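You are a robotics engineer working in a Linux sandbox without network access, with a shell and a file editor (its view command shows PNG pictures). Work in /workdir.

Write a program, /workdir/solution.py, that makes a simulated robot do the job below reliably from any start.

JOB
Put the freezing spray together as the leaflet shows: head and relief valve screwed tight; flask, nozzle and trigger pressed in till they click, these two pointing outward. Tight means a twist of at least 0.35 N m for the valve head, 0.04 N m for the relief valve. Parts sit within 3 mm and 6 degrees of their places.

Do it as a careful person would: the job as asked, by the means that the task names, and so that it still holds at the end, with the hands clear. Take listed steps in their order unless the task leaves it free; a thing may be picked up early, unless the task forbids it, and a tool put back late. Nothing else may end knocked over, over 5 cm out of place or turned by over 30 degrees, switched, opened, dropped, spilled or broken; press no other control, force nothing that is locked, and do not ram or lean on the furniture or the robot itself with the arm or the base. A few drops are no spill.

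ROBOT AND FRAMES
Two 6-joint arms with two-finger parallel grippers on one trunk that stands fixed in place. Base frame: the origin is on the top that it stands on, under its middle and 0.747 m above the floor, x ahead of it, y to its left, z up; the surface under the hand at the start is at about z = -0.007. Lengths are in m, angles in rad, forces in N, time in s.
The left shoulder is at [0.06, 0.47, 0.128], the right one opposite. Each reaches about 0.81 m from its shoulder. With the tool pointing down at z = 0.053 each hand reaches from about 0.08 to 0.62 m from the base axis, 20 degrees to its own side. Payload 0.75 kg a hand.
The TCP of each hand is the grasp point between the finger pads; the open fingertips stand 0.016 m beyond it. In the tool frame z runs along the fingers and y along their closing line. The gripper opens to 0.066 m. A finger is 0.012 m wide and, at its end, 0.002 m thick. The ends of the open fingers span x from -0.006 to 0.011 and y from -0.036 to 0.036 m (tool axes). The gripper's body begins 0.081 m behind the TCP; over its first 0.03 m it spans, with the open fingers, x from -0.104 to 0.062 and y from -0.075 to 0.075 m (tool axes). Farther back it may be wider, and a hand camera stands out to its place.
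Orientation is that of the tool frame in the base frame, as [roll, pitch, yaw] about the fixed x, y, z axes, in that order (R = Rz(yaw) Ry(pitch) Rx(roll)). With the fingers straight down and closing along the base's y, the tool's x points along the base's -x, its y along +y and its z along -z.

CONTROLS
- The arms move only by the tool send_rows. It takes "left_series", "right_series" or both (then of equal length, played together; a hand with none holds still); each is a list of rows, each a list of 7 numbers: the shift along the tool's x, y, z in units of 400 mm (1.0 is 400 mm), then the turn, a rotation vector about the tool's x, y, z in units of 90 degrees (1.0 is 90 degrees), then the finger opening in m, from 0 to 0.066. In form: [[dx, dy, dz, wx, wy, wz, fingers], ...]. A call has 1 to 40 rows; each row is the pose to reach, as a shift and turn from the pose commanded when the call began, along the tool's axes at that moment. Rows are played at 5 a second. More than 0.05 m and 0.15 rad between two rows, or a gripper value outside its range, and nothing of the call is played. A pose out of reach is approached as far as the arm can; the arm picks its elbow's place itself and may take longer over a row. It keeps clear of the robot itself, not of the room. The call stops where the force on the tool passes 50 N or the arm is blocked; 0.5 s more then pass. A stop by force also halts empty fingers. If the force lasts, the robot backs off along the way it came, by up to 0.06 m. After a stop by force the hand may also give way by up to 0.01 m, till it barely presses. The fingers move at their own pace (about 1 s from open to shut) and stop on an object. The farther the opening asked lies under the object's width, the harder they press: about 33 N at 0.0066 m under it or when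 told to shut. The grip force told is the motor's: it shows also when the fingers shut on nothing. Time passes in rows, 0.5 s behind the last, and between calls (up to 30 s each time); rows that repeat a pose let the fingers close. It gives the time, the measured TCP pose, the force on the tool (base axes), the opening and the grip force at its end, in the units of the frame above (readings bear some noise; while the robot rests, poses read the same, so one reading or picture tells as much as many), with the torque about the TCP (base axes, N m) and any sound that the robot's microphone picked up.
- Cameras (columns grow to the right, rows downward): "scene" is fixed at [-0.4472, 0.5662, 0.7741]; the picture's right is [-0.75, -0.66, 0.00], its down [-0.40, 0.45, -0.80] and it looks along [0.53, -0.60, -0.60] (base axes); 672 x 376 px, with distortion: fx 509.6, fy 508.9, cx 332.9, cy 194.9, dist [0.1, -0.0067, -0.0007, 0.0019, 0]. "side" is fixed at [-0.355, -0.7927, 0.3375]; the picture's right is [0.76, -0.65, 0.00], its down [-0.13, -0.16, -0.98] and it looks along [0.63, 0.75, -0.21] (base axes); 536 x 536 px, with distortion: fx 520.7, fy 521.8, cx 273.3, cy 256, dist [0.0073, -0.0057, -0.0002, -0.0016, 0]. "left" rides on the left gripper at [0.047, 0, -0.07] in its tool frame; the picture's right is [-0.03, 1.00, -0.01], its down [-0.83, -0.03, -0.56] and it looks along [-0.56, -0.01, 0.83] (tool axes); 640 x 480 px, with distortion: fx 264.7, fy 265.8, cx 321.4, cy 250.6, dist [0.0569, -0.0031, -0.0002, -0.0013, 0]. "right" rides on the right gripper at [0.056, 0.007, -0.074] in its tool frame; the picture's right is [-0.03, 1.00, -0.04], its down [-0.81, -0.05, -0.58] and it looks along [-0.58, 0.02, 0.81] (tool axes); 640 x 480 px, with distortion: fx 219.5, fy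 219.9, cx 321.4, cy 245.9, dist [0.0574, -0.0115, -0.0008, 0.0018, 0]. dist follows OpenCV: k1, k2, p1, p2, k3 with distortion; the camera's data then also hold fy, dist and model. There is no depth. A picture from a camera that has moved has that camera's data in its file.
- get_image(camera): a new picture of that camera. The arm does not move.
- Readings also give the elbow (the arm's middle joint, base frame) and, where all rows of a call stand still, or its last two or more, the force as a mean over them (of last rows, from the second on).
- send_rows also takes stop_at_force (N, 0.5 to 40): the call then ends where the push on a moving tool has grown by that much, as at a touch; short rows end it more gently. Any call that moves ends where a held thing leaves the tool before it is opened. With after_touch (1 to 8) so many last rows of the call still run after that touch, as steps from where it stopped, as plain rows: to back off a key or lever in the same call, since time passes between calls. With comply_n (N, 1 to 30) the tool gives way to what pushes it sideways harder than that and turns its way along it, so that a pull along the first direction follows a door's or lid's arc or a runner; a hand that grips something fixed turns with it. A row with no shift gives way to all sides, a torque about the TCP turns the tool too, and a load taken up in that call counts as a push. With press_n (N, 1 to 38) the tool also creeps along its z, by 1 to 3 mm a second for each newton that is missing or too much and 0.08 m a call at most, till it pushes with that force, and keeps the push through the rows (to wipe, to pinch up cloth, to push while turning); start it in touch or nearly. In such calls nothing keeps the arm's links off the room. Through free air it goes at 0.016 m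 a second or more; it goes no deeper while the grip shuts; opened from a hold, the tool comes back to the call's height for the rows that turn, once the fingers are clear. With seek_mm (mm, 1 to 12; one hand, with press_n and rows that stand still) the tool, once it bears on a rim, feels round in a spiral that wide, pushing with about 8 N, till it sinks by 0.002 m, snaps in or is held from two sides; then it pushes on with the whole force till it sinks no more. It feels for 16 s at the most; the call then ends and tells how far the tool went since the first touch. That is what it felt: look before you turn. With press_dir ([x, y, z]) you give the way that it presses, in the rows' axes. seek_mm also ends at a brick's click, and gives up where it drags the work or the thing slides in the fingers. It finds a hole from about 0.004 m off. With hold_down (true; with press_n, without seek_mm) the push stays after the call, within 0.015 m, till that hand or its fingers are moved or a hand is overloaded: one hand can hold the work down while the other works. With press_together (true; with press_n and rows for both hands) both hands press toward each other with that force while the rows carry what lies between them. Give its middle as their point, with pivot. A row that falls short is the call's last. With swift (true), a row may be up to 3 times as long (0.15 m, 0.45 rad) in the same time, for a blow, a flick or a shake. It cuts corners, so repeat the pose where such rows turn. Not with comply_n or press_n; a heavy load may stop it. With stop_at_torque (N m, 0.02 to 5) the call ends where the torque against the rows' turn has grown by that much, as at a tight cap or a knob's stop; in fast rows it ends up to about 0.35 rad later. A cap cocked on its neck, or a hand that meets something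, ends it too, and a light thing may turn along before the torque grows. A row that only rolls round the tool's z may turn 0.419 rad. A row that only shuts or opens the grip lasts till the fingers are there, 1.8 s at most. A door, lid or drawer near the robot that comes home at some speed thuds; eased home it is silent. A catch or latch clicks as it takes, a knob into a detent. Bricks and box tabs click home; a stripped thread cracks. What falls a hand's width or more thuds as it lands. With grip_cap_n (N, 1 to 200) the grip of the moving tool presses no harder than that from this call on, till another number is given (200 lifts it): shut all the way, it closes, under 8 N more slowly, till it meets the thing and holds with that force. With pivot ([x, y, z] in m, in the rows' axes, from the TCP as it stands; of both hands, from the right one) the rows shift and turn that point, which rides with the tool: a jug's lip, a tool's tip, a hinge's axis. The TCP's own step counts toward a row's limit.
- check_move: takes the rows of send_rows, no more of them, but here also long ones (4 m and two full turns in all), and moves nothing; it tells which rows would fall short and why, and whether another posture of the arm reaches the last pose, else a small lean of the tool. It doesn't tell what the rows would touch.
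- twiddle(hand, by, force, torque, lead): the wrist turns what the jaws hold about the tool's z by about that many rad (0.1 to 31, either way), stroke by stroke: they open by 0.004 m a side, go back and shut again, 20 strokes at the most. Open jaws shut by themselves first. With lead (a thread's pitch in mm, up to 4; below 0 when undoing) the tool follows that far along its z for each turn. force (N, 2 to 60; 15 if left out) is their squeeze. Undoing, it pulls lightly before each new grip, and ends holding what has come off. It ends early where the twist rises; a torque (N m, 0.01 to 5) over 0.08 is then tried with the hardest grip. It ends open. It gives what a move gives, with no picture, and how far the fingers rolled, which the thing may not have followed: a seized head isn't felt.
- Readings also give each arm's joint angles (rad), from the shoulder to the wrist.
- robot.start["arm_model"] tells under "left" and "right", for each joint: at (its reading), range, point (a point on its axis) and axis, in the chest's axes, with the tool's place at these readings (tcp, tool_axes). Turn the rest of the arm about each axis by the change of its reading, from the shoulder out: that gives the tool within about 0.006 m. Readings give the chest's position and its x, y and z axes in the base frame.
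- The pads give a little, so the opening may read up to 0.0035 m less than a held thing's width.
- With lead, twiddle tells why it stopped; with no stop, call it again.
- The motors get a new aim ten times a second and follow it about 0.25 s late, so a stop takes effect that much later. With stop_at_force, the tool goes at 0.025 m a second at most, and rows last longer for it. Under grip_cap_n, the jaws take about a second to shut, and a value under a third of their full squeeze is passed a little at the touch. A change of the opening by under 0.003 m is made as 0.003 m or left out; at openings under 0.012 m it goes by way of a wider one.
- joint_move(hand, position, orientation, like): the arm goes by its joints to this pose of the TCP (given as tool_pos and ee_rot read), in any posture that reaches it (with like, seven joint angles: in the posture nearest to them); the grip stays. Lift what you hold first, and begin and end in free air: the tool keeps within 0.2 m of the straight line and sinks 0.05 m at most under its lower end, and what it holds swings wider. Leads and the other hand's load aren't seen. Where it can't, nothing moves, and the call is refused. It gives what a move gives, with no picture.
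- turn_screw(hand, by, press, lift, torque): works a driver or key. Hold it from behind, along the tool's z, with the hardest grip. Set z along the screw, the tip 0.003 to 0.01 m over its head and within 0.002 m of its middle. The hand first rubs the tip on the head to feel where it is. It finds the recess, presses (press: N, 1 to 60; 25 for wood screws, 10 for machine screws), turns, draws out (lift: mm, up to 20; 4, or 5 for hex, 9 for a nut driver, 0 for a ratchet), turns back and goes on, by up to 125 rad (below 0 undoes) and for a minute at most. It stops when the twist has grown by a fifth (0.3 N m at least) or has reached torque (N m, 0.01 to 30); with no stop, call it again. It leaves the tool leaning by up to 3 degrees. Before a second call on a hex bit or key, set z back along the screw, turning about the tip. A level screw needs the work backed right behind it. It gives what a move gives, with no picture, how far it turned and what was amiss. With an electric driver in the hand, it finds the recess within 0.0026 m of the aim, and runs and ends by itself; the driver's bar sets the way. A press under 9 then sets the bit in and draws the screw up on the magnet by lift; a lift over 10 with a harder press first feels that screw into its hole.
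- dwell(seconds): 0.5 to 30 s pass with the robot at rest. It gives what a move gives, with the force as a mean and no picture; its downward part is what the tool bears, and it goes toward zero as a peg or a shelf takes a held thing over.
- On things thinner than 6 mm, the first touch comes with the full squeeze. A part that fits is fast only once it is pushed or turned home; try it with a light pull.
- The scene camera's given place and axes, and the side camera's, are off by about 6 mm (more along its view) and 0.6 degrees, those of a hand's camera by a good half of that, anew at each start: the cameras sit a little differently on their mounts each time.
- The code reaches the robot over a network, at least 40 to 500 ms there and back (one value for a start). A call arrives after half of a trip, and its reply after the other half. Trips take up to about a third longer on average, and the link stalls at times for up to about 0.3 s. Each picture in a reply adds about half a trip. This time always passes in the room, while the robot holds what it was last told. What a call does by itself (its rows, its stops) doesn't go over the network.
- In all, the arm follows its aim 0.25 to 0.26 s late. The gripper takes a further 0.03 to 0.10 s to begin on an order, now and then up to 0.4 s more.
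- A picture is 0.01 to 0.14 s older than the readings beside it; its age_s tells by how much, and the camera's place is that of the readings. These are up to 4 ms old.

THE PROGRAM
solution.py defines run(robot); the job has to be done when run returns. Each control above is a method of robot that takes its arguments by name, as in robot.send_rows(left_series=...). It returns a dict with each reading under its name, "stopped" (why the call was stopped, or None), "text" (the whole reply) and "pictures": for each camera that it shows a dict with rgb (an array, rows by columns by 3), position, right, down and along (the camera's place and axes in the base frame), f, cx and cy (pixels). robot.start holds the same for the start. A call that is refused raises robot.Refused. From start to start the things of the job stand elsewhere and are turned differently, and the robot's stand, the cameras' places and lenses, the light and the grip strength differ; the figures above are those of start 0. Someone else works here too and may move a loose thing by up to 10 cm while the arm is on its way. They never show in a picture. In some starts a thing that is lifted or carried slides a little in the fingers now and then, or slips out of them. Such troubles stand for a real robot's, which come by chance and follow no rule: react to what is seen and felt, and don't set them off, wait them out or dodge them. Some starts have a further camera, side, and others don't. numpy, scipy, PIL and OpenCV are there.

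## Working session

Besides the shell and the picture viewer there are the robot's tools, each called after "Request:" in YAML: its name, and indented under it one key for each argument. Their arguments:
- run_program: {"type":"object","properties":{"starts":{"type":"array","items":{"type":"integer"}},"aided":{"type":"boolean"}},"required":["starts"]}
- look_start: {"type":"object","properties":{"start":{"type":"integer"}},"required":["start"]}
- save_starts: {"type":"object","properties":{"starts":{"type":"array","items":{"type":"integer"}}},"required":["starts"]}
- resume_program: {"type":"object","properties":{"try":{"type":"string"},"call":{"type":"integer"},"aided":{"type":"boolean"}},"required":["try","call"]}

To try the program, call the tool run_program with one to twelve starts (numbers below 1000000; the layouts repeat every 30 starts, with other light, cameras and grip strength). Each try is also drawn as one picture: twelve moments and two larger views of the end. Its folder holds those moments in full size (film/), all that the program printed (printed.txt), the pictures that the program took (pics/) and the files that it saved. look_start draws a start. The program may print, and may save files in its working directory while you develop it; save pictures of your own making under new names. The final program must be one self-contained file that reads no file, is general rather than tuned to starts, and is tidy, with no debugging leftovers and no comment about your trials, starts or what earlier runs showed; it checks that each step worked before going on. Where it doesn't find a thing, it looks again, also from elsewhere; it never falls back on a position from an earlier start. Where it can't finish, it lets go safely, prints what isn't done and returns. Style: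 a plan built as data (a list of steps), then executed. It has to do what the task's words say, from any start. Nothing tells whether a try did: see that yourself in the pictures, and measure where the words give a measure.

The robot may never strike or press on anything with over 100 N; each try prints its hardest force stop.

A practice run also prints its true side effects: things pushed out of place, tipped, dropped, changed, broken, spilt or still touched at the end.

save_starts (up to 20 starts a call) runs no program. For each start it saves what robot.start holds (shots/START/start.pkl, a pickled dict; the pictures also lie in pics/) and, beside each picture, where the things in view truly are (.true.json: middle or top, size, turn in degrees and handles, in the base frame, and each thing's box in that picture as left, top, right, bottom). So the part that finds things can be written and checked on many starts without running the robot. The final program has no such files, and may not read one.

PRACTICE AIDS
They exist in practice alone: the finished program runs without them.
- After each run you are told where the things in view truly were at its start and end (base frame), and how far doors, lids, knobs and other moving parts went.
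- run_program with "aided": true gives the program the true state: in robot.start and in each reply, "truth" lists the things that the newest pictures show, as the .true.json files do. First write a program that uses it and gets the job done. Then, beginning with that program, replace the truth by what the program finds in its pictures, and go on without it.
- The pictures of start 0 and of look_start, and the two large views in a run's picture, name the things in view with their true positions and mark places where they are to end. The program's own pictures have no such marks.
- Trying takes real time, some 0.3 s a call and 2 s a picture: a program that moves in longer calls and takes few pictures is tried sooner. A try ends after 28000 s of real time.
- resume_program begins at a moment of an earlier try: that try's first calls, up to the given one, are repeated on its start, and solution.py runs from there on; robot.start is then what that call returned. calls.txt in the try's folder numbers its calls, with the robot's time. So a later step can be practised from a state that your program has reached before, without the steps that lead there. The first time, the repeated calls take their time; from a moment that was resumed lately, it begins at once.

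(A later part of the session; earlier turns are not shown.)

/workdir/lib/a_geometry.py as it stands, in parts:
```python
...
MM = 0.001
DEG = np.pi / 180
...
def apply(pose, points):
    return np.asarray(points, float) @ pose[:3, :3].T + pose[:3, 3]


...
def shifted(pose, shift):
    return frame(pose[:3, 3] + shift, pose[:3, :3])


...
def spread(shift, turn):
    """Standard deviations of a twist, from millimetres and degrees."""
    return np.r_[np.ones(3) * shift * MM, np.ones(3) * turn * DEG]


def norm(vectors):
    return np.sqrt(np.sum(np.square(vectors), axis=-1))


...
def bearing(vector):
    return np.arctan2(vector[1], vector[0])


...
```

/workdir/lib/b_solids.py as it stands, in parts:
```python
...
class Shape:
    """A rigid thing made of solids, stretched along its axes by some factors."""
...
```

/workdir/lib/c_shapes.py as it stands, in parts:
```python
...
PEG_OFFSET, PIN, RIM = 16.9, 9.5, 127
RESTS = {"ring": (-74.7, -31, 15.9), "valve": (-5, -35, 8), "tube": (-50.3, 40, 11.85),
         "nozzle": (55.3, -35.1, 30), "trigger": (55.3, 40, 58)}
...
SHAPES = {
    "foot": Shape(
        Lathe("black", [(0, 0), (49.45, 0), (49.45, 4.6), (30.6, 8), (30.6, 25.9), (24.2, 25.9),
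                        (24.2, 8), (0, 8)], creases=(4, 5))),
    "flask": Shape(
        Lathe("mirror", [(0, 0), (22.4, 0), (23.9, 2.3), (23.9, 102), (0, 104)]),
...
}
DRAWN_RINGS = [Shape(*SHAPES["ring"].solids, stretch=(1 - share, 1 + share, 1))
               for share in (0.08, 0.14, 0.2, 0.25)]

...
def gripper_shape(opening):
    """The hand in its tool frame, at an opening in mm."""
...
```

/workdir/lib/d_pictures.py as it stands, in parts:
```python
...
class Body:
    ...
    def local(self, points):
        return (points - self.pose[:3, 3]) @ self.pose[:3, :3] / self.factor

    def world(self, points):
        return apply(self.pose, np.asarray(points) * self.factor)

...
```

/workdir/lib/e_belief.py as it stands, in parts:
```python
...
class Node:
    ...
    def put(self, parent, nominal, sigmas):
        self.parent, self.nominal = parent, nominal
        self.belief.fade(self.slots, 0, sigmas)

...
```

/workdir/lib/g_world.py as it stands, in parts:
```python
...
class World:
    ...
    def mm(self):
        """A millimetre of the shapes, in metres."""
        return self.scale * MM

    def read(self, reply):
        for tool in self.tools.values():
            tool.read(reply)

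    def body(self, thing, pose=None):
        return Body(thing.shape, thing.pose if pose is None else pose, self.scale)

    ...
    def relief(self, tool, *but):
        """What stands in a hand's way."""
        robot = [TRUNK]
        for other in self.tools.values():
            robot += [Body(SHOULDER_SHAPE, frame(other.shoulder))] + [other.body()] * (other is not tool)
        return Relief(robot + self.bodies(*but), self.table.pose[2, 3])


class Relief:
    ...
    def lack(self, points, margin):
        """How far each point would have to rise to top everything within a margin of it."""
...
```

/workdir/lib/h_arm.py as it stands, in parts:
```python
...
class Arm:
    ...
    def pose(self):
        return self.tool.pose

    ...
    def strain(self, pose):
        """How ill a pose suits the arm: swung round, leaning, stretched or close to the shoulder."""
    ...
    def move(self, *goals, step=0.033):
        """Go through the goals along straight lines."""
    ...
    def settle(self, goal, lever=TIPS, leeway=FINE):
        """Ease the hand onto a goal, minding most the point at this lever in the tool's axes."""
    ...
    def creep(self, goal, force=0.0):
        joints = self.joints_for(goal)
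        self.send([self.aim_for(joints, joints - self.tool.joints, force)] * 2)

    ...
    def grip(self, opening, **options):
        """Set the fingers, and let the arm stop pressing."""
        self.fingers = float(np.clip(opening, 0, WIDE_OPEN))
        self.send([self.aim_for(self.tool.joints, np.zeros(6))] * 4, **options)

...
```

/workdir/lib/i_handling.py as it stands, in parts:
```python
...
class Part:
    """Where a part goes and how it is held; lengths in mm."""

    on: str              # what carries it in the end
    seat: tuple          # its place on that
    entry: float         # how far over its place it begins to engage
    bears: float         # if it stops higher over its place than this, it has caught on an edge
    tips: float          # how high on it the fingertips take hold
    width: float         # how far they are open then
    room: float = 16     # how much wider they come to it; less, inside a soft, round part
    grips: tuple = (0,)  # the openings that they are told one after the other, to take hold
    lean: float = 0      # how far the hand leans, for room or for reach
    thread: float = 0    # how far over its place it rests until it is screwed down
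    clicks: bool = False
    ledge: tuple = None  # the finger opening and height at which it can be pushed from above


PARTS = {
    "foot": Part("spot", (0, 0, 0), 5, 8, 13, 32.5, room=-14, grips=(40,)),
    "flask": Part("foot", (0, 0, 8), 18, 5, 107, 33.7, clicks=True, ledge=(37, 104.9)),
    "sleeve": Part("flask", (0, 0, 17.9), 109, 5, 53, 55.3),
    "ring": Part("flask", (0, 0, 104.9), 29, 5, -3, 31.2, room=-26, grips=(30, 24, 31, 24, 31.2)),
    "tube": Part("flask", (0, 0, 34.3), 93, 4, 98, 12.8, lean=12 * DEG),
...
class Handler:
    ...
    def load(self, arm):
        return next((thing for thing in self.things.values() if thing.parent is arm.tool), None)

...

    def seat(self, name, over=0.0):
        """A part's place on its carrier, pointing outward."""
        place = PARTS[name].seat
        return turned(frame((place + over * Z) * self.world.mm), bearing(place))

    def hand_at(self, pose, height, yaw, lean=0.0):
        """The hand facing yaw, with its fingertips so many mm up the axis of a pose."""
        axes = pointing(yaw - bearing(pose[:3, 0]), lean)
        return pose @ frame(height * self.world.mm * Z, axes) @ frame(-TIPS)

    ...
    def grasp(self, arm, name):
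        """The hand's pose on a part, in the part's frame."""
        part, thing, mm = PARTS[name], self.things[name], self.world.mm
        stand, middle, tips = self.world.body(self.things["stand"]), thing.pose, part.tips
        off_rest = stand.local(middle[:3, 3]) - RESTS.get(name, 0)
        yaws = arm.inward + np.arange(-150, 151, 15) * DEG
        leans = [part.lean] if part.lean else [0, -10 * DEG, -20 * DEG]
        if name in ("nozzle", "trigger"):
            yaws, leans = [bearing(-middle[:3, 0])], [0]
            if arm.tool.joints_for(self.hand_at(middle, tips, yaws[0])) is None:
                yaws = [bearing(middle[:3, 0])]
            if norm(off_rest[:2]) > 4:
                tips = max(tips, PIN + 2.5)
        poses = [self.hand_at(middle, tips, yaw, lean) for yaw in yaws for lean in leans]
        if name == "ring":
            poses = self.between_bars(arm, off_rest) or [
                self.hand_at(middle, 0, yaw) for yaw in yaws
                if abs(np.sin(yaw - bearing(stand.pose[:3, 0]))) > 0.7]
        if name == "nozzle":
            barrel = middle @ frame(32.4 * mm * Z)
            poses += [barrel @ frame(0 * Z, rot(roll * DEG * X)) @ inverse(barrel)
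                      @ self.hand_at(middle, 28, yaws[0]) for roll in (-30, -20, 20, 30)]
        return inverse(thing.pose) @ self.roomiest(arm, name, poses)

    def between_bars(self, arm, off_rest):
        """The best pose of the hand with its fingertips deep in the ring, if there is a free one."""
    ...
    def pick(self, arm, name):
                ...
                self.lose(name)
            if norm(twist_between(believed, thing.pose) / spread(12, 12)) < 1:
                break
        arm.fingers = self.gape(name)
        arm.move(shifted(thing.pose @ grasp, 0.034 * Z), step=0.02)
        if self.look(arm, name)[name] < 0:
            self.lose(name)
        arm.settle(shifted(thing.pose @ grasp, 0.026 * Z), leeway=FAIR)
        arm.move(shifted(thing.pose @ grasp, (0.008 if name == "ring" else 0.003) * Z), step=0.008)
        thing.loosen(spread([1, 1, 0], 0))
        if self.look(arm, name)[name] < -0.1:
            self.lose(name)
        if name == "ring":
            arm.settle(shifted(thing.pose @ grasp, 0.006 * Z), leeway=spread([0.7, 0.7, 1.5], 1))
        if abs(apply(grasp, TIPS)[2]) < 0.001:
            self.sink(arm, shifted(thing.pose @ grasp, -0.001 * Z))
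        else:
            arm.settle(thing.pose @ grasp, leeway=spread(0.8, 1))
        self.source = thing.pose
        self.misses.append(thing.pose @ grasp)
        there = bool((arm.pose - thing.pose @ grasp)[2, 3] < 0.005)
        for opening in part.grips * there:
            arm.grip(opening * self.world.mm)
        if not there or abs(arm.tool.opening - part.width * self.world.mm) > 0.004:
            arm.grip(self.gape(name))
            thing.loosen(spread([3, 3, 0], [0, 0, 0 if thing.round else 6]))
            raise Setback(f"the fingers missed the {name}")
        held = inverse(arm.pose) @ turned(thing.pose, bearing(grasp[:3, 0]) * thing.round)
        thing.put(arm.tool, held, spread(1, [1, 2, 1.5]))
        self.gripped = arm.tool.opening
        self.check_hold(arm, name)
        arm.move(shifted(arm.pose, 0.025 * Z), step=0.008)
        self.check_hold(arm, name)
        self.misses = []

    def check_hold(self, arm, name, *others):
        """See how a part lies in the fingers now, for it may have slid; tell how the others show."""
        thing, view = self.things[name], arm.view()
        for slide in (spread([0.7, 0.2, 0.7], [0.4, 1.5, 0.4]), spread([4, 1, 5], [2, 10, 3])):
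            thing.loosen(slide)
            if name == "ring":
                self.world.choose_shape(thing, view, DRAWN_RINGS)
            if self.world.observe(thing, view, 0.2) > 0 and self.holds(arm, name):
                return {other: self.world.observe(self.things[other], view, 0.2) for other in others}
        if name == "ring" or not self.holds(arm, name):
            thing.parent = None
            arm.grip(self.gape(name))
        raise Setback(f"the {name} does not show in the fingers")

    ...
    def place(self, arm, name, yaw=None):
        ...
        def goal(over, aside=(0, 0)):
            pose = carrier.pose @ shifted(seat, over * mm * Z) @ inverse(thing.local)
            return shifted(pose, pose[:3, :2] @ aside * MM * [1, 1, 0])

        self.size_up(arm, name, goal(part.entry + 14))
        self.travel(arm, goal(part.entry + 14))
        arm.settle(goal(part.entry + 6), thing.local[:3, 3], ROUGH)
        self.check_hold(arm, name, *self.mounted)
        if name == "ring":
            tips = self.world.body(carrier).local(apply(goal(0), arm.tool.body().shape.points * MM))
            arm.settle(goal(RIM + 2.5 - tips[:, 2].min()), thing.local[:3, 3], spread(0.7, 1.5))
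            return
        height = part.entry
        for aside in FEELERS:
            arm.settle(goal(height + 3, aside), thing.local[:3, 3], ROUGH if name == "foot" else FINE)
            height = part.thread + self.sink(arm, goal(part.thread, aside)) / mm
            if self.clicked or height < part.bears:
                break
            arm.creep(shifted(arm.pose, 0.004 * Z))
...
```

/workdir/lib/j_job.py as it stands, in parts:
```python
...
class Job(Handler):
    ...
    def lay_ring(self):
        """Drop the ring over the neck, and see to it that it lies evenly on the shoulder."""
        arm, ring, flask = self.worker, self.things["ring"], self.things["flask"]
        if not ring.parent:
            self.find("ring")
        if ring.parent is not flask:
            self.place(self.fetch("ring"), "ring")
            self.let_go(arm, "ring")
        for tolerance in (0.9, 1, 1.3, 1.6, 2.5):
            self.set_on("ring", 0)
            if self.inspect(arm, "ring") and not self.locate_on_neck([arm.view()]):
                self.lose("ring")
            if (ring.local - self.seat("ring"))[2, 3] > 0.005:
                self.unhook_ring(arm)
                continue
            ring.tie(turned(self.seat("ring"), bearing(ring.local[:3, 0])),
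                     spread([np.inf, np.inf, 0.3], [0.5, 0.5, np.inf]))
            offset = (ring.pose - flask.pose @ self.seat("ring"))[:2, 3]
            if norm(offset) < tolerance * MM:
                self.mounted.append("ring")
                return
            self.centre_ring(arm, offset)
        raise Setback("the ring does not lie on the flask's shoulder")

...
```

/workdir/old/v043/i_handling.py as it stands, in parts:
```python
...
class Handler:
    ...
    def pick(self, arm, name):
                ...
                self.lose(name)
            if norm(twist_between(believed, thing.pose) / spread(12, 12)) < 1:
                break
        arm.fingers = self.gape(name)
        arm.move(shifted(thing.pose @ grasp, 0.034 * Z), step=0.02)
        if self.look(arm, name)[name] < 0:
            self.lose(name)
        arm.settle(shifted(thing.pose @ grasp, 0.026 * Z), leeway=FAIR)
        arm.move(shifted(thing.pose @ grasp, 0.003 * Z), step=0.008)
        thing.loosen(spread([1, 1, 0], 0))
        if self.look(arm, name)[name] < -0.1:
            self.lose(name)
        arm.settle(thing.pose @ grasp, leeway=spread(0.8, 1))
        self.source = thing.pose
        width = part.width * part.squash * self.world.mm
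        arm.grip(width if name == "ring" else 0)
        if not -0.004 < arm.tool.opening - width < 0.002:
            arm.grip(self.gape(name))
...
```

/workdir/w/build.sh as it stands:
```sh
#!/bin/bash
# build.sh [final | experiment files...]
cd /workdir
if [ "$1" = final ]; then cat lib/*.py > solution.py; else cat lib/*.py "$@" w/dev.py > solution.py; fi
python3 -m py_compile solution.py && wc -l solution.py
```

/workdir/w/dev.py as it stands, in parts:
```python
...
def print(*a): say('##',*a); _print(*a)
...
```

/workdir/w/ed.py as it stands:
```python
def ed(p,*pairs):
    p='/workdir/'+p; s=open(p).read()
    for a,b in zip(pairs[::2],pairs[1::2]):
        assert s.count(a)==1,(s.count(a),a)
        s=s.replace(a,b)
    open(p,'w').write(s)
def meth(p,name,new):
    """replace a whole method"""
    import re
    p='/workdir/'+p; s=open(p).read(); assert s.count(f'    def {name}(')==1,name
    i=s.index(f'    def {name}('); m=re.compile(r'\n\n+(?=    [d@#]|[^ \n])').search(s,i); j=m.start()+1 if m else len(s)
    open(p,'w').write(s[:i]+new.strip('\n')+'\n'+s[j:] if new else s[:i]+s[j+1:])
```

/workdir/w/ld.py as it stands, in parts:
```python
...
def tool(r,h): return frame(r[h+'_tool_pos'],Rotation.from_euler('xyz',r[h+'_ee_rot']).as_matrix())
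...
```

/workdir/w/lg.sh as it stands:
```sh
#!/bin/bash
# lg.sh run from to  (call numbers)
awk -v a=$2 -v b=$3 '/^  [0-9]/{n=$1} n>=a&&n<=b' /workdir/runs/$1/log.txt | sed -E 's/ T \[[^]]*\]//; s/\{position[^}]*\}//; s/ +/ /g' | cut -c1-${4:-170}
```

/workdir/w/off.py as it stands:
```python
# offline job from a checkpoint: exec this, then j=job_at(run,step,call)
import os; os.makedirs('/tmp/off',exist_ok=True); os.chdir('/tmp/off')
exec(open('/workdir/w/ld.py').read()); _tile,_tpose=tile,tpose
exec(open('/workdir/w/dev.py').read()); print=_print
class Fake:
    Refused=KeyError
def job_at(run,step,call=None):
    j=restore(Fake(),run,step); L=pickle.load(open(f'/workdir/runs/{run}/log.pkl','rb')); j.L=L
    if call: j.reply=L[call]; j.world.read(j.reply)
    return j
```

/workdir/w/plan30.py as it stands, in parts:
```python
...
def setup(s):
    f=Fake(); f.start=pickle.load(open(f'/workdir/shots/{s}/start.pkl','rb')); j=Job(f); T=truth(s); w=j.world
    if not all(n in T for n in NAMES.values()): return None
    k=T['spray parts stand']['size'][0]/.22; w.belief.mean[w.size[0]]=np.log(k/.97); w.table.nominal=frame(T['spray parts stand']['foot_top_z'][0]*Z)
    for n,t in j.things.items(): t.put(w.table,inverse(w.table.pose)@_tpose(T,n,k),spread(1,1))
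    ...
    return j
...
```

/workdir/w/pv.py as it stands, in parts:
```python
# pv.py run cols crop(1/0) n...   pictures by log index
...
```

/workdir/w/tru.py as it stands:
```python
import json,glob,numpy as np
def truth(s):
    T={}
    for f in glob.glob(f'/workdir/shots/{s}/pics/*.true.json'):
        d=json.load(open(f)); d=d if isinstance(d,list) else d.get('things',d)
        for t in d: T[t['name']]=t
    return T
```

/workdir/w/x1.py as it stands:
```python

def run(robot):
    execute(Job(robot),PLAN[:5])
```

```bash
cd /workdir && export OMP_NUM_THREADS=1 OPENBLAS_NUM_THREADS=1; mkdir -p old/v056 && cp lib/*.py old/v056/ && python3 - <<'E'
exec(open('w/ed.py').read())
H='lib/i_handling.py'
meth(H,'between_bars','')
ed(H,'''    grips: tuple = (0,)  # the openings that they are told one after the other, to take hold
''','''    grip: float = 0      # the opening that they are told, to take hold
''','room=-14, grips=(40,))','room=-14, grip=40)',
'29, 5, -3, 31.2, room=-26, grips=(30, 24, 31, 24, 31.2)),','29, 5, -3, 37, room=27, grip=37),',
'''        poses = [self.hand_at(middle, tips, yaw, lean) for yaw in yaws for lean in leans]
        if name == "ring":
            poses = self.between_bars(arm, off_rest) or [
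                self.hand_at(middle, 0, yaw) for yaw in yaws
                if abs(np.sin(yaw - bearing(stand.pose[:3, 0]))) > 0.7]
''','''        elif name == "ring" and norm(off_rest / [8, 25, 6]) < 1:
            middle = shifted(middle, -off_rest[0] * mm * stand.pose[:3, 0])
            yaws = bearing(stand.pose[:3, 1]) + np.array([0, np.pi])
        elif name == "ring":
            tips, leans = 0, [0]
        poses = [self.hand_at(middle, tips, yaw, lean) for yaw in yaws for lean in leans]
''',
'''        arm.move(shifted(thing.pose @ grasp, (0.008 if name == "ring" else 0.003) * Z), step=0.008)
''','''        arm.move(shifted(thing.pose @ grasp, 0.003 * Z), step=0.008)
''',
'''        if name == "ring":
            arm.settle(shifted(thing.pose @ grasp, 0.006 * Z), leeway=spread([0.7, 0.7, 1.5], 1))
''','',
'''        there = bool((arm.pose - thing.pose @ grasp)[2, 3] < 0.005)
        for opening in part.grips * there:
            arm.grip(opening * self.world.mm)
        if not there or abs(arm.tool.opening - part.width * self.world.mm) > 0.004:
''','''        if (arm.pose - thing.pose @ grasp)[2, 3] < 0.005:
            arm.grip(part.grip * self.world.mm)
        if abs(arm.tool.opening - part.width * self.world.mm) > 0.004:
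''',
'''        thing.put(arm.tool, held, spread(1, [1, 2, 1.5]))
''','''        if name == "ring":
            held[1, 3] = 0
            arm.creep(shifted(arm.pose, 0.007 * Z))
            arm.grip(31 * self.world.mm)  # clear of the bars; flat sides keep it from swivelling
        thing.put(arm.tool, held, spread(1, [1, 2, 1.5]))
''','DRAWN_RINGS','OVAL_RINGS',
'goal(RIM + 2.5 - tips','goal(RIM + 2 - tips')
ed('lib/c_shapes.py','''DRAWN_RINGS = [Shape(*SHAPES["ring"].solids, stretch=(1 - share, 1 + share, 1))
               for share in (0.08, 0.14, 0.2, 0.25)]''','''OVAL_RINGS = [Shape(*SHAPES["ring"].solids, stretch=(1 + 0.8 * share, 1 - share, 1))
              for share in (0.2, 0.25, 0.3)]''')
E
w/build.sh w/x1.py; python3 w/plan30.py $(seq 0 29) | cut -c1-150
```

```text
2095 solution.py
0 | j92 ring s-100 l-0 r0 c1.5
1 | j85 ring s-98 l-0 r0 c1.5
2 | j80 ring s-99 l-0 r0 c1.5 | trigger LEAF28
3 | j57 ring s-70 l-0 r0 c0.7
4 | j86 ring s-95 l-0 r0 c1.4
5 | sleeve LEAF27 | j75 ring s-86 l-0 r0 c1.1
6 | j63 ring s-78 l-0 r0 c0.9
7 | j60 ring s92 l-20 r0 c3.2
8 | flask LEAF26 | j85 ring s-90 l-0 r0 c1.2
9 | j69 ring s-86 l-0 r0 c1.1
10 | j144 ring s-151 l-0 r0 c3.5
11 | j84 ring s-80 l-0 r0 c1.0 | j-111 nozzle s145 l0 r29 c66.8
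12 | j58 ring s-64 l-0 r0 c0.6
13 | j99 ring s-120 l-0 r0 c2.2
14 | flask LEAF35 | sleeve LEAF16 | j-70 ring s68 l-20 r0 c2.6 HIT11
15 | j98 ring s-106 l-0 r0 c1.7
16 | j-73 ring s75 l-20 r0 c2.7 HIT7
17 | j62 ring s-90 l-0 r0 c1.2
18 | j91 ring s-89 l-0 r0 c1.2
19 | j44 ring s-75 l-0 r0 c0.9
20 | sleeve LEAF36 | j88 ring s-88 l-0 r0 c1.2
21 | flask LEAF31 | j46 ring s-58 l-0 r0 c0.5
22 | j104 ring s-128 l-0 r0 c2.5 HIT8
23 | flask LEAF30 | j75 ring s-91 l-0 r0 c1.3
24 | j59 ring s-77 l-0 r0 c0.9
25 | ring LEAF25 | j73 ring s-93 l-0 r0 c1.3 | tube LEAF35
26 | j-77 ring s69 l-20 r0 c2.6 HIT2 | tube LEAF38 | j141 nozzle s174 l-0 r-20 c6.5
27 -
28 | j53 ring s85 l-20 r0 c3.0
29 | j81 ring s-86 l-0 r0 c1.1
```

```bash
cd /workdir && export OMP_NUM_THREADS=1 OPENBLAS_NUM_THREADS=1; cat > w/t1.py <<'E'
import sys
A=sys.argv[1:]; sys.argv=sys.argv[:1]
exec(open('/workdir/w/plan30.py').read())
for s in map(int,A):
    j=setup(s)
    if not j: continue
    for n in('foot','flask','sleeve'): j.things[n].parent=None
    arm=j.worker; t=j.things['ring']; st=j.world.body(j.things['stand']); off=st.local(t.pose[:3,3])-RESTS['ring']
    print(s,f'k{j.world.scale:.2f} ring',t.pose[:2,3]*1000,f'{bearing(st.pose[:3,0])/DEG:.0f}','tube',st.local(j.things['tube'].pose[:3,3]),'off',off)
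    across,along=st.pose[:3,:2].T; R=j.world.relief(arm.tool,t); hand=gripper_shape(62).points*MM; hand=hand[hand[:,2]<0]
    m=shifted(t.pose,-off[0]*MM*across)
    for way in(1,-1):
        o=[]
        for lean in(-20,-10,0,10,20):
            p=j.hand_at(m,-3,bearing(way*along),lean*DEG); l=R.lack(apply(p,hand),0); o.append(f"{l.max()*1000:.0f}{(hand[l.argmax()]*1000).round().astype(int).tolist() if l.max()>-.004 else ''}/{arm.strain(p):.0f}")
        print('   ',way,*o)
E
python3 w/t1.py 0 7 28 14 16 22 26 10 13; sed -n '/^class Block/,/def edges/p' lib/b_solids.py
```

```text
0 k1.00 ring [ 104. -141.] -100 tube [-49.9  40.2  12.1] off [-0.1 -1.6 -0.3]
    1 34[-26, -28, -68]/3 3[-64, -24, -98]/2 -11/2 -21/2 -18/3
    -1 -17/3 -20/1 27[66, 11, -60]/1 40[70, 12, -60]/1 53[66, 15, -61]/3
7 k0.94 ring [165.  40.] 92 tube [-49.9  40.2  11.7] off [-2.4 -3.7 -1.2]
    1 29[-26, -28, -68]/3 10[-8, -40, -1]/2 7[-8, -40, -1]/1 -3[-9, -42, -5]/2 -17/3
    -1 -16/3 -19/2 22[66, 9, -60]/1 34[70, 11, -60]/2 11[12, 41, -1]/3
28 k0.94 ring [ 93. 152.] 85 tube [-50.5  40.4  11.7] off [ 0.9 -3.2 -0.2]
    1 28[-26, -28, -68]/3 -1[-10, -44, -8]/2 -4/1 -16/2 -18/3
    -1 -17/3 -19/2 21[66, 11, -60]/1 34[70, 11, -60]/2 3[26, 12, -92]/3
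14 k0.98 ring [234. -69.] -112 tube [-49.5  40.7  12.3] off [-0.5  3.9 -1. ]
    1 33[-26, -32, -68]/4 1[-60, -24, -98]/2 -12/2 6[-8, -41, -2]/2 6[-8, -40, -1]/4
    -1 6[12, 41, -1]/3 5[12, 41, -3]/1 26[66, 11, -60]/1 39[69, 15, -60]/1 31[26, 22, -68]/3
16 k0.95 ring [202. -45.] -105 tube [-50.2  40.2  11.6] off [-5.3 -1.4 -0.3]
    1 29[-26, -32, -68]/4 10[-8, -40, -1]/2 8[-8, -40, -1]/2 6[-8, -40, -1]/2 5[-8, -40, -1]/4
    -1 5[12, 41, -1]/3 6[12, 41, -1]/1 22[66, 9, -60]/1 34[70, 12, -60]/1 11[12, 41, -1]/3
22 k0.98 ring [233. -79.] -128 tube [-50.5  39.7  12.3] off [ 3.7 -1.1 -1. ]
    1 33[-26, -28, -68]/4 7[12, -41, -1]/3 8[12, -41, -1]/2 10[12, -41, -1]/3 13[12, -41, -1]/4
    -1 14[-8, 40, -1]/2 11[-8, 40, -1]/1 26[66, 11, -60]/0 39[70, 11, -60]/1 9[26, 12, -92]/2
26 k0.96 ring [269.  -7.] -111 tube [-28.3  50.5   9.4] off [-3.9  3.1 -0.6]
    1 19[-26, -38, -67]/4 -13/2 0[-9, -42, -5]/2 0[-10, -43, -7]/2 -1[-10, -43, -7]/4
    -1 -6/3 3[13, 42, -4]/1 11[66, 9, -60]/1 24[69, 15, -60]/1 16[26, 18, -68]/3
10 k0.97 ring [ 101. -137.] -151 tube [-49.4  40.3  12.3] off [-4.9 -2.4 -0.9]
    1 20[-26, -22, -68]/5 1[-64, -24, -98]/4 -12/3 -20/4 -18/5
    -1 32[-106, -4, -98]/2 -19/1 26[66, 12, -60]/0 38[70, 11, -60]/1 39[66, 14, -60]/2
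13 k0.97 ring [ 183. -140.] -120 tube [-50.   39.1  11.4] off [ 2.4  1.2 -0.8]
    1 31[-26, -32, -68]/4 -1[-60, -24, -98]/3 -14/2 -20/3 -18/4
    -1 -16/2 -19/1 24[66, 9, -60]/1 37[70, 14, -60]/1 29[26, 22, -68]/2
class Block:
    """The convex hull of some points."""

    def __init__(self, colour, corners):
        self.colour = colour
        corners = np.array(corners, float)
        hull = ConvexHull(corners)
        self.planes = hull.equations
        sides = {}
        for face, neighbours in enumerate(hull.neighbors):
            for other in neighbours:
                if self.planes[face, :3] @ self.planes[other, :3] < 0.995:
                    shared = sorted(set(hull.simplices[face]) & set(hull.simplices[other]))
                    sides[tuple(shared)] = self.planes[face, :3], self.planes[other, :3]
        samples = []
        for (i, j), faces in sorted(sides.items()):
            way = corners[j] - corners[i]
            count = int(np.clip(norm(way) / 1.7, 2, 30))
            samples += [(corners[i] + way * (k + 0.5) / count, way / count, *faces)
                        for k in range(count)]
        self.points, self.steps, *self.faces = map(np.array, zip(*samples))

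    def edges(self, eye):
```

```bash
cd /workdir && export OMP_NUM_THREADS=1 OPENBLAS_NUM_THREADS=1; cat > w/t2.py <<'E'
import sys
A=sys.argv[1:]; sys.argv=sys.argv[:1]
exec(open('/workdir/w/plan30.py').read())
for s in map(int,A):
    j=setup(s)
    if not j: continue
    st=j.world.body(j.things['stand']); r=st.local(j.things['ring'].pose[:3,3])-RESTS['ring']; v=st.local(j.things['valve'].pose[:3,3])-RESTS['ring']
    if v[0]<62: print(s,'ring',r[:2],'valve',v[:2],'gap',f'{norm((v-r)[:2])-8.8-22.1:.1f}')
E
python3 w/t2.py $(seq 0 30) 37 41 47 51 53 55 77 1017
```

```text
7 ring [-2.4 -3.7] valve [48.5 14.8] gap 23.2
9 ring [-4.7  1. ] valve [60.6 -6.7] gap 34.9
14 ring [-0.5  3.9] valve [48.9  7.3] gap 18.6
16 ring [-5.3 -1.4] valve [46.6  9.2] gap 22.1
22 ring [ 3.7 -1.1] valve [ 46.7 -12.9] gap 13.7
26 ring [-3.9  3.1] valve [53.5 10.6] gap 27.0
28 ring [ 0.9 -3.2] valve [56.8 16.6] gap 28.4
37 ring [-2.4 -3.7] valve [48.5 14.8] gap 23.2
```

```bash
cd /workdir && export OMP_NUM_THREADS=1 OPENBLAS_NUM_THREADS=1; python3 - <<'E'
exec(open('w/ed.py').read())
H='lib/i_handling.py'
ed(H,'29, 5, -3, 37, room=27, grip=37),','29, 5, -3.5, 39, room=18, grip=39),',
'''-off_rest[0] * mm * stand.pose[:3, 0])
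            yaws = bearing(stand.pose[:3, 1]) + np.array([0, np.pi])
''','''-np.clip(off_rest[0], -3.5, 3.5) * mm * stand.pose[:3, 0])
            skews = [0] if self.apart("ring", "valve") > 0.055 else [-15, -8, 0, 8, 15]
            yaws = [bearing(way * stand.pose[:3, 1]) + skew * DEG for way in (1, -1) for skew in skews]
''','''    def seat(self, name, over=0.0):''','''    def apart(self, one, other):
        """How far two things are from each other, if their places are known."""
        one, other = self.things[one], self.things[other]
        return norm((one.pose - other.pose)[:2, 3]) if one.parent and other.parent else np.inf

    def seat(self, name, over=0.0):''')
E
w/build.sh w/x1.py; python3 w/plan30.py 7 9 10 14 16 22 26 28 | cut -c1-150
```

```text
2101 solution.py
7 | j54 ring s84 l-20 r0 c2.9
9 | j69 ring s-86 l-0 r0 c1.1
10 | j144 ring s-151 l-0 r0 c3.5
14 | flask LEAF35 | sleeve LEAF16 | j-58 ring s53 l-20 r0 c2.3
16 | j-61 ring s60 l-20 r0 c2.4
22 | j89 ring s-113 l-0 r0 c1.9 HIT-1
26 | j-77 ring s69 l-20 r0 c2.6 | tube LEAF38 | j141 nozzle s174 l-0 r-20 c6.5
28 | j-100 ring s-95 l-0 r0 c1.4
```

```bash
cd /workdir
sed -i 's/for tolerance in (0.9, 1, 1.3, 1.6, 2.5)/for tolerance in (2.9, 2.9, 2.9, 2.9, 2.9)/' lib/j_job.py; w/build.sh
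```

```text
2098 solution.py
```

Request:
run_program:
  starts: [17,22,16,20]
  aided: true

```text
start 17: the program ran to its end; ended at 509 s after 340 calls; force stops 0; side effects: none; picture: runs/057_start17/film.png
truly, at the start (base frame, m): spray foot middle [0.164, 0.03, 0.007], turned -88.0 degrees; insulating sleeve middle [0.117, 0.318, 0.031], turned -124.0 degrees; seal ring middle [0.247, -0.117, 0.012]; dip tube middle [0.315, -0.113, 0.057], turned 87.0 degrees; spray flask middle [0.263, 0.197, 0.057], turned -85.0 degrees; valve head middle [0.168, 0.18, 0.018], turned -83.0 degrees; relief valve middle [0.252, -0.185, 0.017], turned -116.0 degrees; spray nozzle middle [0.241, -0.272, 0.042], turned -90.0 degrees; spray trigger middle [0.319, -0.245, 0.037], turned 108.0 degrees; leaflet middle [0.467, 0.094, 0.124], turned -90.0 degrees; spray parts stand middle [0.276, -0.189, 0.046], turned -90.0 degrees
truly, at the end (base frame, m): spray foot middle [0.127, -0.013, 0.007], turned -49.0 degrees; insulating sleeve middle [0.127, -0.013, 0.057], turned -64.0 degrees; seal ring middle [0.127, -0.015, 0.109]; dip tube middle [0.313, -0.067, 0.008], turned 10.0 degrees; spray flask middle [0.127, -0.013, 0.066], turned -83.0 degrees; valve head middle [0.168, 0.18, 0.018], turned -83.0 degrees; relief valve middle [0.252, -0.188, 0.017], turned -115.0 degrees; spray nozzle middle [0.241, -0.275, 0.042], turned -90.0 degrees; spray trigger middle [0.319, -0.25, 0.035], turned 115.0 degrees; spray parts stand middle [0.276, -0.192, 0.046], turned -90.0 degrees; leaflet middle [0.467, 0.094, 0.124], turned -90.0 degrees
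Setback (hang the dip tube into the flask): the tube is not where it was
Setback (hang the dip tube into the flask): not found: tube
Setback (hang the dip tube into the flask): not found: tube
Setback (hang the dip tube into the flask): not found: tube
Not done: hang the dip tube into the flask; set the valve head on the neck; hold the spray steady; screw the valve head tight; screw the relief valve on tight; turn the pegs clear of the holding hand; press the trigger on, pointing outward; press the nozzle on, pointing outward; check that the valve head is still tight; clear the hands and check the spray
341 calls, 607 s, cpu 68 s

start 22: the program ran to its end; ended at 1118 s after 705 calls; force stops 0; side effects: none; picture: runs/057_start22/film.png
truly, at the start (base frame, m): spray foot middle [0.121, 0.034, 0.006], turned -77.0 degrees; insulating sleeve middle [0.112, 0.265, 0.03], turned -48.0 degrees; seal ring middle [0.233, -0.079, 0.011]; dip tube middle [0.276, -0.138, 0.056], turned 29.0 degrees; spray flask middle [0.252, 0.215, 0.055], turned -101.0 degrees; valve head middle [0.104, 0.138, 0.017], turned -88.0 degrees; relief valve middle [0.198, -0.105, 0.016], turned -129.0 degrees; spray nozzle middle [0.138, -0.208, 0.04], turned -106.0 degrees; spray trigger middle [0.211, -0.238, 0.036], turned 48.0 degrees; leaflet middle [0.444, 0.097, 0.135], turned -82.0 degrees; spray parts stand middle [0.215, -0.153, 0.044], turned -128.0 degrees
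truly, at the end (base frame, m): spray foot middle [0.125, -0.011, 0.006], turned -168.0 degrees; insulating sleeve middle [0.125, -0.012, 0.055], turned 11.0 degrees; seal ring middle [0.124, -0.013, 0.105]; dip tube middle [0.125, -0.011, 0.086], turned 9.0 degrees; spray flask middle [0.125, -0.011, 0.063], turned -125.0 degrees; valve head middle [0.125, -0.011, 0.131], turned -14.0 degrees; relief valve middle [0.125, -0.011, 0.159], turned 172.0 degrees; spray nozzle middle [0.158, -0.218, 0.007], turned -50.0 degrees; spray trigger middle [0.094, -0.003, 0.131], turned -12.0 degrees; spray parts stand middle [0.22, -0.159, 0.044], turned -123.0 degrees; leaflet middle [0.444, 0.097, 0.135], turned -82.0 degrees
Setback (stand the foot where both hands reach it): the foot is not where it was
Setback (lay the seal ring round the neck): the ring does not show in the fingers
Setback (lay the seal ring round the neck): the fingers missed the ring
Setback (press the nozzle on, pointing outward): the nozzle is not where it was
Setback (press the nozzle on, pointing outward): not found: nozzle
Setback (press the nozzle on, pointing outward): not found: nozzle
Setback (press the nozzle on, pointing outward): not found: nozzle
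Not done: press the nozzle on, pointing outward; check that the valve head is still tight; clear the hands and check the spray
706 calls, 2885 s, cpu 139 s

start 16: the program ran to its end; ended at 426 s after 279 calls; force stops 0; side effects: none; picture: runs/057_start16/film.png
truly, at the start (base frame, m): spray foot middle [0.129, 0.107, 0.012], turned -91.0 degrees; insulating sleeve middle [0.2, 0.383, 0.036], turned -99.0 degrees; seal ring middle [0.202, -0.045, 0.017]; dip tube middle [0.261, -0.09, 0.061], turned 94.0 degrees; spray flask middle [0.142, 0.234, 0.06], turned -97.0 degrees; valve head middle [0.036, 0.316, 0.023], turned -33.0 degrees; relief valve middle [0.199, -0.095, 0.022], turned -95.0 degrees; spray nozzle middle [0.16, -0.194, 0.046], turned -105.0 degrees; spray trigger middle [0.242, -0.188, 0.041], turned 97.0 degrees; leaflet middle [0.477, 0.17, 0.14], turned -90.0 degrees; spray parts stand middle [0.212, -0.126, 0.049], turned -105.0 degrees
truly, at the end (base frame, m): spray foot middle [0.113, -0.003, 0.012], turned -42.0 degrees; insulating sleeve middle [0.113, -0.003, 0.06], turned 171.0 degrees; seal ring middle [0.115, -0.066, 0.004]; dip tube middle [0.266, -0.086, 0.061], turned 93.0 degrees; spray flask middle [0.113, -0.003, 0.068], turned -97.0 degrees; valve head middle [0.036, 0.316, 0.023], turned -33.0 degrees; relief valve middle [0.205, -0.091, 0.022], turned -96.0 degrees; spray nozzle middle [0.163, -0.189, 0.046], turned -106.0 degrees; spray trigger middle [0.241, -0.185, 0.014], turned 141.0 degrees; spray parts stand middle [0.217, -0.122, 0.049], turned -106.0 degrees; leaflet middle [0.477, 0.17, 0.14], turned -90.0 degrees; drying beads tub middle [0.519, -0.51, 0.036], turned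 -130.0 degrees
Setback (lay the seal ring round the neck): the ring is not where it was
Setback (lay the seal ring round the neck): the ring is not where it was
Setback (lay the seal ring round the neck): the ring is not where it was
Setback (lay the seal ring round the neck): the ring does not show in the fingers
Not done: lay the seal ring round the neck; hang the dip tube into the flask; set the valve head on the neck; hold the spray steady; screw the valve head tight; screw the relief valve on tight; turn the pegs clear of the holding hand; press the trigger on, pointing outward; press the nozzle on, pointing outward; check that the valve head is still tight; clear the hands and check the spray
280 calls, 652 s, cpu 84 s

start 20: the program ran to its end; ended at 955 s after 653 calls; force stops 0; side effects: none; picture: runs/057_start20/film.png
truly, at the start (base frame, m): spray foot middle [0.151, 0.09, 0.009], turned -74.0 degrees; insulating sleeve middle [0.256, 0.244, 0.033], turned -58.0 degrees; seal ring middle [0.054, -0.108, 0.014]; dip tube middle [0.126, -0.127, 0.059], turned 130.0 degrees; spray flask middle [0.157, 0.282, 0.058], turned -93.0 degrees; valve head middle [0.032, 0.334, 0.02], turned -54.0 degrees; relief valve middle [0.047, -0.191, 0.019], turned -69.0 degrees; spray nozzle middle [0.058, -0.258, 0.043], turned -88.0 degrees; spray trigger middle [0.131, -0.254, 0.039], turned 90.0 degrees; leaflet middle [0.364, -0.048, 0.138], turned -89.0 degrees; drying beads tub middle [0.557, -0.581, 0.042], turned -92.0 degrees; spray parts stand middle [0.089, -0.177, 0.047], turned -88.0 degrees
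truly, at the end (base frame, m): spray foot middle [0.122, 0.001, 0.009], turned -104.0 degrees; insulating sleeve middle [0.122, 0.002, 0.058], turned -117.0 degrees; seal ring middle [0.119, 0.001, 0.107]; dip tube middle [0.123, 0.001, 0.089], turned 45.0 degrees; spray flask middle [0.122, 0.001, 0.066], turned -165.0 degrees; valve head middle [0.122, 0.001, 0.133], turned 8.0 degrees; relief valve middle [0.122, 0.001, 0.16], turned -59.0 degrees; spray nozzle middle [0.166, 0.008, 0.164], turned 10.0 degrees; spray trigger middle [0.091, -0.001, 0.133], turned -2.0 degrees; spray parts stand middle [0.089, -0.178, 0.047], turned -88.0 degrees; leaflet middle [0.364, -0.048, 0.138], turned -89.0 degrees
Setback (clear the hands and check the spray): not seen in place: trigger, nozzle
Setback (clear the hands and check the spray): not seen in place: trigger
Setback (clear the hands and check the spray): not seen in place: trigger
Setback (clear the hands and check the spray): not seen in place: trigger
Not done: clear the hands and check the spray
654 calls, 2453 s, cpu 123 s
```

```bash
cd /workdir && export OMP_NUM_THREADS=1 OPENBLAS_NUM_THREADS=1; cat w/tr.py; cat > w/mv.py <<'E'
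# mv.py run : calls at which stand / loose parts on it moved
import pickle,numpy as np,sys
for run in sys.argv[1:]:
    L=pickle.load(open(f'/workdir/runs/{run}/log.pkl','rb')); last={}; o=[]
    for i,r in enumerate(L):
        for t in r.get('truth',[]):
            n=t['name'].split()[-1]
            if n!='stand': continue
            c=np.r_[np.array(t['centre'])*1000,t.get('yaw',0)]
            if n in last and abs(c-last[n]).max()>1.2: o.append(f'{i}:{(c-last[n]).round().astype(int).tolist()}'); last[n]=c
            last.setdefault(n,c)
    print(run,'stand',*o)
E
python3 w/mv.py 057_start17 057_start22 057_start16 057_start20; for s in 17 22 16; do grep -E "^== [345]" runs/057_start$s/log.txt | cut -c1-40 | tr '\n' ' '; echo; done
```

```text
# tr.py run from to names... : truth trace
import pickle,sys,numpy as np
NAMES=dict(foot='spray foot',flask='spray flask',sleeve='insulating sleeve',ring='seal ring',tube='dip tube',head='valve head',valve='relief valve',nozzle='spray nozzle',trigger='spray trigger',stand='spray parts stand')
L=pickle.load(open(f'/workdir/runs/{sys.argv[1]}/log.pkl','rb')); last=None
for i in range(int(sys.argv[2]),min(int(sys.argv[3]),len(L))):
    r=L[i]; T={t['name']:t for t in r.get('truth',[])}
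    s=' '.join(f"{n}{[round(c*1000) for c in T[NAMES[n]]['centre']]}y{T[NAMES[n]].get('yaw')}t{T[NAMES[n]].get('tilt')}" for n in sys.argv[4:] if NAMES[n] in T)
    if s and s!=last: print(i,r.get('time'),r['call'][:4],s)
    last=s or last
057_start17 stand 177:[0, -3, 0, 0]
057_start22 stand 174:[7, -1, 0, 7] 198:[-2, 0, 0, 0] 218:[0, -4, 0, -2]
057_start16 stand 143:[5, 4, 0, -1]
057_start20 stand
== 3 mount sleeve call 95 real 254 k 0.9 == 4 lay_ring call 153 real 341 k 0.994 == 5 mount tube call 201 real 434 k 0.99 == 5 mount tube call 207 real 443 k 0.99 == 5 mount tube call 251 real 500 k 0.99 == 5 mount tube call 295 real 553 k 0.99 
== 3 mount sleeve call 103 real 290 k 0. == 4 lay_ring call 157 real 374 k 0.971 == 4 lay_ring call 185 real 430 k 0.971 == 4 lay_ring call 202 real 457 k 0.971 == 5 mount tube call 263 real 571 k 0.97 
== 3 mount sleeve call 85 real 240 k 0.9 == 4 lay_ring call 129 real 307 k 0.942 == 4 lay_ring call 169 real 405 k 0.941 == 4 lay_ring call 210 real 506 k 0.940 == 4 lay_ring call 255 real 612 k 0.941 
```

```bash
cd /workdir && export OMP_NUM_THREADS=1 OPENBLAS_NUM_THREADS=1; w/lg.sh 057_start17 163 180 90 | grep -v fit; python3 w/tr.py 057_start17 160 182 stand ring | cut -c1-100; w/lg.sh 057_start22 166 180 90 | grep -v fit;  w/lg.sh 057_start16 132 150 90 | grep -v "fit.*[^g] sup"
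```

```text
 163 t257.1 {right: 2} [ 253. -115.2 45.5] F [4.8, 9.5, -5.1] op57.0 g0.0
 164 t258.3 {right: 2} [ 253. -115.2 45.5] F [1.5, 3.0, -6.3] op57.0 g0.0
 165 t259.4 {right: 2} [ 253. -115.1 46. ] F [3.9, 7.3, -6.4] op57.0 g0.1
 166 t261.2 {right: 5} [ 253.4 -113.7 27. ] F [3.2, 2.9, 6.8] op57.0 g0.0
 168 t263.0 {right: 3} [ 252. -112.4 23.1] F [0.8, 2.7, 7.1] op57.0 g0.1
 169 t264.1 {right: 2} [ 252.3 -114.8 22.6] F [-5.3, -9.5, 1.4] op57.0 g0.0
 170 t265.3 {right: 2} [ 252.1 -113.5 21.9] F [-2.4, -1.9, 4.0] op57.0 g0.0
 171 t266.5 {right: 2} [ 252.7 -113.6 22. ] F [-2.8, -2.4, 3.6] op57.0 g0.1
 172 t267.7 {right: 2} [ 251.8 -115.1 21.1] F [-6.9, -11.7, 1.5] op57.0 g0.1
 173 t268.8 {right: 2} [ 252.9 -115.3 21.4] F [-1.1, -2.1, -0.6] op57.0 g0.0
 174 t270.0 {right: 2} [ 252.4 -115.1 21.4] F [-4.5, -7.7, -3.1] op57.0 g0.0
 175 t271.6 {right: 4} [ 252.7 -115.2 21.4] F [-1.8, -3.6, -0.3] op39.1 g0.1
 176 t272.7 {right: 2} [ 252.3 -116.5 24.6] F [-1.8, 0.7, -10.2] op39.1 g0.1
 177 t274.3 {right: 4} [ 253. -116.6 25.5] F [2.3, 5.4, 0.3] op29.1 g0.6
 179 t277.1 {right: 6} [ 252.9 -117. 48.2] F [-0.6, -2.5, -10.4] op29.1 g0.1
in hand ring swing -89 [0.2 0.2 0.6] [ 3.7 -0.2] op -9.6
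160 253.7 send stand[276, -189, 46]y-90.0t0 ring[247, -117, 12]yNonetNone
175 271.6 send stand[276, -189, 46]y-90.0t0 ring[248, -115, 12]yNonetNone
176 272.7 send stand[276, -189, 46]y-90.0t0 ring[247, -116, 15]yNonetNone
177 274.3 send stand[276, -192, 46]y-90.0t0 ring[248, -116, 16]yNonetNone
179 277.1 send stand[276, -192, 46]y-90.0t0 ring[248, -117, 39]yNonetNone
180 None get_ stand[276, -192, 46]y-90.0t0 ring[248, -117, 38]yNonetNone
181 280.8 send stand[276, -192, 46]y-90.0t0 ring[130, -78, 149]yNonetNone
 166 t277.7 {right: 2} [233.3 -73.4 22.3] F [-1.7, -2.2, 4.9] op54.9 g0.1
 167 t278.9 {right: 2} [234.2 -72.5 22.2] F [1.3, 3.4, 1.1] op54.9 g0.0
 168 t280.1 {right: 2} [233.2 -74. 22.3] F [-0.8, -1.8, -8.0] op54.9 g0.0
 169 t281.3 {right: 2} [234.3 -71.9 22. ] F [4.2, 11.3, 0.7] op54.9 g0.0
 170 t282.4 {right: 2} [233.2 -73.5 21.8] F [1.2, 3.1, -7.0] op54.9 g0.1
 171 t283.6 {right: 2} [233.1 -73.2 22.1] F [1.5, 5.1, -4.7] op54.9 g0.0
 172 t284.8 {right: 2} [233.7 -73.5 22.1] F [3.8, 8.0, -6.2] op54.9 g0.0
 173 t286.0 {right: 2} [233. -72.8 22.7] F [3.0, 5.1, -6.9] op54.9 g0.0
 174 t288.1 {right: 4} [232.6 -72.6 22.6] F [3.1, 6.5, -1.2] op36.9 g0.9
 175 t289.3 {right: 2} [232.7 -72.3 29.2] F [1.1, -0.5, -9.4] op37.5 g0.1
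 176 t291.5 {right: 4} [232.2 -72.1 29.1] F [0.1, 1.4, 0.3] op30.4 g1.3
 178 t295.0 {right: 6} [231.9 -73.5 54.5] F [-0.6, -0.6, -2.9] op31.0 g0.3
 180 t298.2 {right: 4} [232.1 -73.2 54.9] F [4.1, 4.9, -0.6] op55.5 g0.0
true
## Setback (lay the seal ring round the neck): the ring does not show in the fingers
== None recover call 180 real 424 k 0.971
 133 t213.9 {right: 5} [212. -52.6 66.8] F [1.8, 3.0, 6.2] op54.1 g0.0
 fit 134r ring sup0.97 seen1.00 len432 m1.3 [-0.5 0.4 1. -0. -0. 0. ]
 135 t215.5 {right: 3} [211.1 -52.1 58.5] F [1.2, 2.8, 6.0] op54.1 g0.0
 136 t216.6 {right: 2} [210.9 -52.3 57.5] F [-2.4, -8.0, 1.2] op54.1 g0.0
 137 t218.4 {right: 6} [210.9 -52.5 35.9] F [1.0, 2.4, 6.1] op54.1 g0.0
 fit 138r ring sup0.98 seen1.00 len514 m1.1 [-0.8 0.6 0.6 0. 0.1 0. ]
 139 t219.8 {right: 2} [209.8 -52.1 33.5] F [-3.8, -12.5, 1.0] op54.1 g0.1
 140 t220.9 {right: 2} [211. -51.4 30.7] F [-3.2, -6.2, 3.3] op54.1 g0.0
 141 t221.9 {right: 2} [211. -51.5 30.8] F [-0.1, -1.5, 6.2] op54.1 g0.0
 142 t223.0 {right: 2} [211.1 -51.4 30.7] F [3.6, 6.5, 14.9] op54.1 g0.2
sink left 0.7 False
 143 t224.5 {right: 4} [209.6 -50.8 30.7] F [2.4, 7.8, 0.4] op36.4 g0.9
 144 t225.5 {right: 2} [209.8 -51.5 34.7] F [-0.1, -0.3, -9.8] op36.0 g0.3
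 145 t227.0 {right: 4} [210.6 -51.4 35.1] F [3.5, 5.1, -0.6] op29.2 g0.0
 fit 146r ring sup0.49 seen0.89 len447 m2.4 [-0.8 1.2 -1.1 -3.3 -2.3 1.9]
 fit 146r ring sup0.58 seen0.91 len448 m1.5 [-0.7 1.1 -0.2 -0.6 -0.3 1.6]
 fit 146r ring sup0.52 seen0.92 len451 m1.2 [-0.3 1.1 0.9 1.3 0.3 0.3]
 fit 146r ring sup0.58 seen0.91 len448 m1.5 [-0.7 1.1 -0.2 -0.6 -0.3 1.6]
 147 t229.6 {right: 6} [211.2 -51.8 56.3] F [0.9, 0.1, -9.3] op29.2 g0.4
 fit 148r ring sup0.48 seen0.89 len447 m1.2 [-0.2 0.3 -0.3 -1.6 -1.1 0.1]
 fit 148r ring sup0.55 seen0.91 len448 m0.4 [-0. 0.1 0.2 0.2 0.2 0.2]
 fit 148r ring sup0.55 seen0.93 len465 m1.3 [-0.3 0.5 1.1 -0.4 -0.5 0.1]
 fit 148r ring sup0.55 seen0.93 len465 m1.3 [-0.3 0.5 1.1 -0.4 -0.5 0.1]
in hand ring swing -150 [-0.1 -0. 2.4] [ 1.5 -0. ] op -7.5
 149 t234.8 {right: 19} [135.7 -66.4 158.9] F [1.3, 3.3, -6.9] op29.2 g0.1
 fit 150r ring sup0.45 seen0.89 len448 m1.1 [-0.1 -0.1 -0.9 0.6 -0.9 0.1]
 fit 150r ring sup0.56 seen0.91 len450 m0.6 [ 0.2 0.1 -0.4 -0.4 0.5 -0.1]
 fit 150r ring sup0.54 seen0.93 len466 m0.8 [-0.3 -0.1 0.6 0. 0.5 0.1]
 fit 150r ring sup0.56 seen0.91 len450 m0.6 [ 0.2 0.1 -0.4 -0.4 0.5 -0.1]
```

```bash
cd /workdir && export OMP_NUM_THREADS=1 OPENBLAS_NUM_THREADS=1; w/lg.sh 057_start22 158 166 90; python3 w/tr.py 057_start22 163 182 stand ring valve | cut -c1-120;  python3 w/pv.py 057_start22 3 0.5 165 177 179 057_start16:146 150 057_start17:180
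```

```text
 158 t264.3 {left: 14} [180.7 377.8 216.7] F [6.9, -6.7, 6.5] op66.0 g0.1
 159 t269.6 {right: 22} [233.8 -72. 98.2] F [-6.7, -15.4, -2.4] op66.0 g0.0
 fit 160r ring sup0.95 seen0.80 len314 m0.6 [-0.3 -1. -0.1 -0.1 -0.1 0. ]
 fit 160r valve sup0.95 seen1.00 len90 m0.5 [ 0.2 0.6 0.7 -0. 0. -0. ]
 fit 160r stand sup0.88 seen0.64 len1303 m2.4 [-1.1 -0.1 -1.6 -0.1 -0.1 0.2]
 fit 160r tube sup0.95 seen0.66 len234 m0.5 [-0.5 -0. 0.4 0. 0.2 -0. ]
 fit 160r nozzle sup0.72 seen0.51 len242 m0.3 [-0.2 -0.2 -0. -0.1 0. 0.4]
 fit 160r trigger sup0.91 seen0.21 len74 m0.5 [-0.2 -1.1 0.1 -0.1 0. -0.4]
 161 t272.4 {right: 5} [233.6 -72.9 56.5] F [1.3, 2.8, 5.8] op54.9 g0.0
 fit 162r ring sup0.96 seen0.80 len393 m0.4 [ 0.1 0.1 -0.1 -0.1 -0. -0. ]
 163 t274.3 {right: 3} [233.7 -72.3 49.5] F [0.7, 3.7, 6.0] op54.9 g0.2
 164 t276.1 {right: 5} [233.4 -72.9 25.6] F [0.4, 3.2, 5.2] op54.9 g0.2
 fit 165r ring sup0.97 seen0.78 len486 m0.5 [-0.1 0.2 -0.2 0.1 0.1 0. ]
 166 t277.7 {right: 2} [233.3 -73.4 22.3] F [-1.7, -2.2, 4.9] op54.9 g0.1
163 274.3 send stand[215, -153, 44]y-128.0t0 ring[233, -79, 11]yNonetNone valve[198, -105, 16]y-129.0t0
174 288.1 send stand[222, -154, 44]y-121.0t0 ring[234, -76, 11]yNonetNone valve[200, -109, 16]y-123.0t0
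175 289.3 send stand[222, -154, 44]y-121.0t0 ring[234, -75, 16]yNonetNone valve[200, -109, 16]y-123.0t0
177 None get_ stand[222, -154, 44]y-121.0t0 ring[234, -76, 16]yNonetNone valve[200, -109, 16]y-123.0t0
178 295.0 send stand[222, -154, 44]y-121.0t0 ring[233, -77, 41]yNonetNone valve[200, -109, 16]y-123.0t0
179 None get_ stand[222, -154, 44]y-121.0t0 ring[233, -77, 42]yNonetNone valve[200, -109, 16]y-123.0t0
180 298.2 send stand[222, -154, 44]y-121.0t0 ring[238, -62, 10]yNonetNone valve[200, -109, 16]y-123.0t0
```

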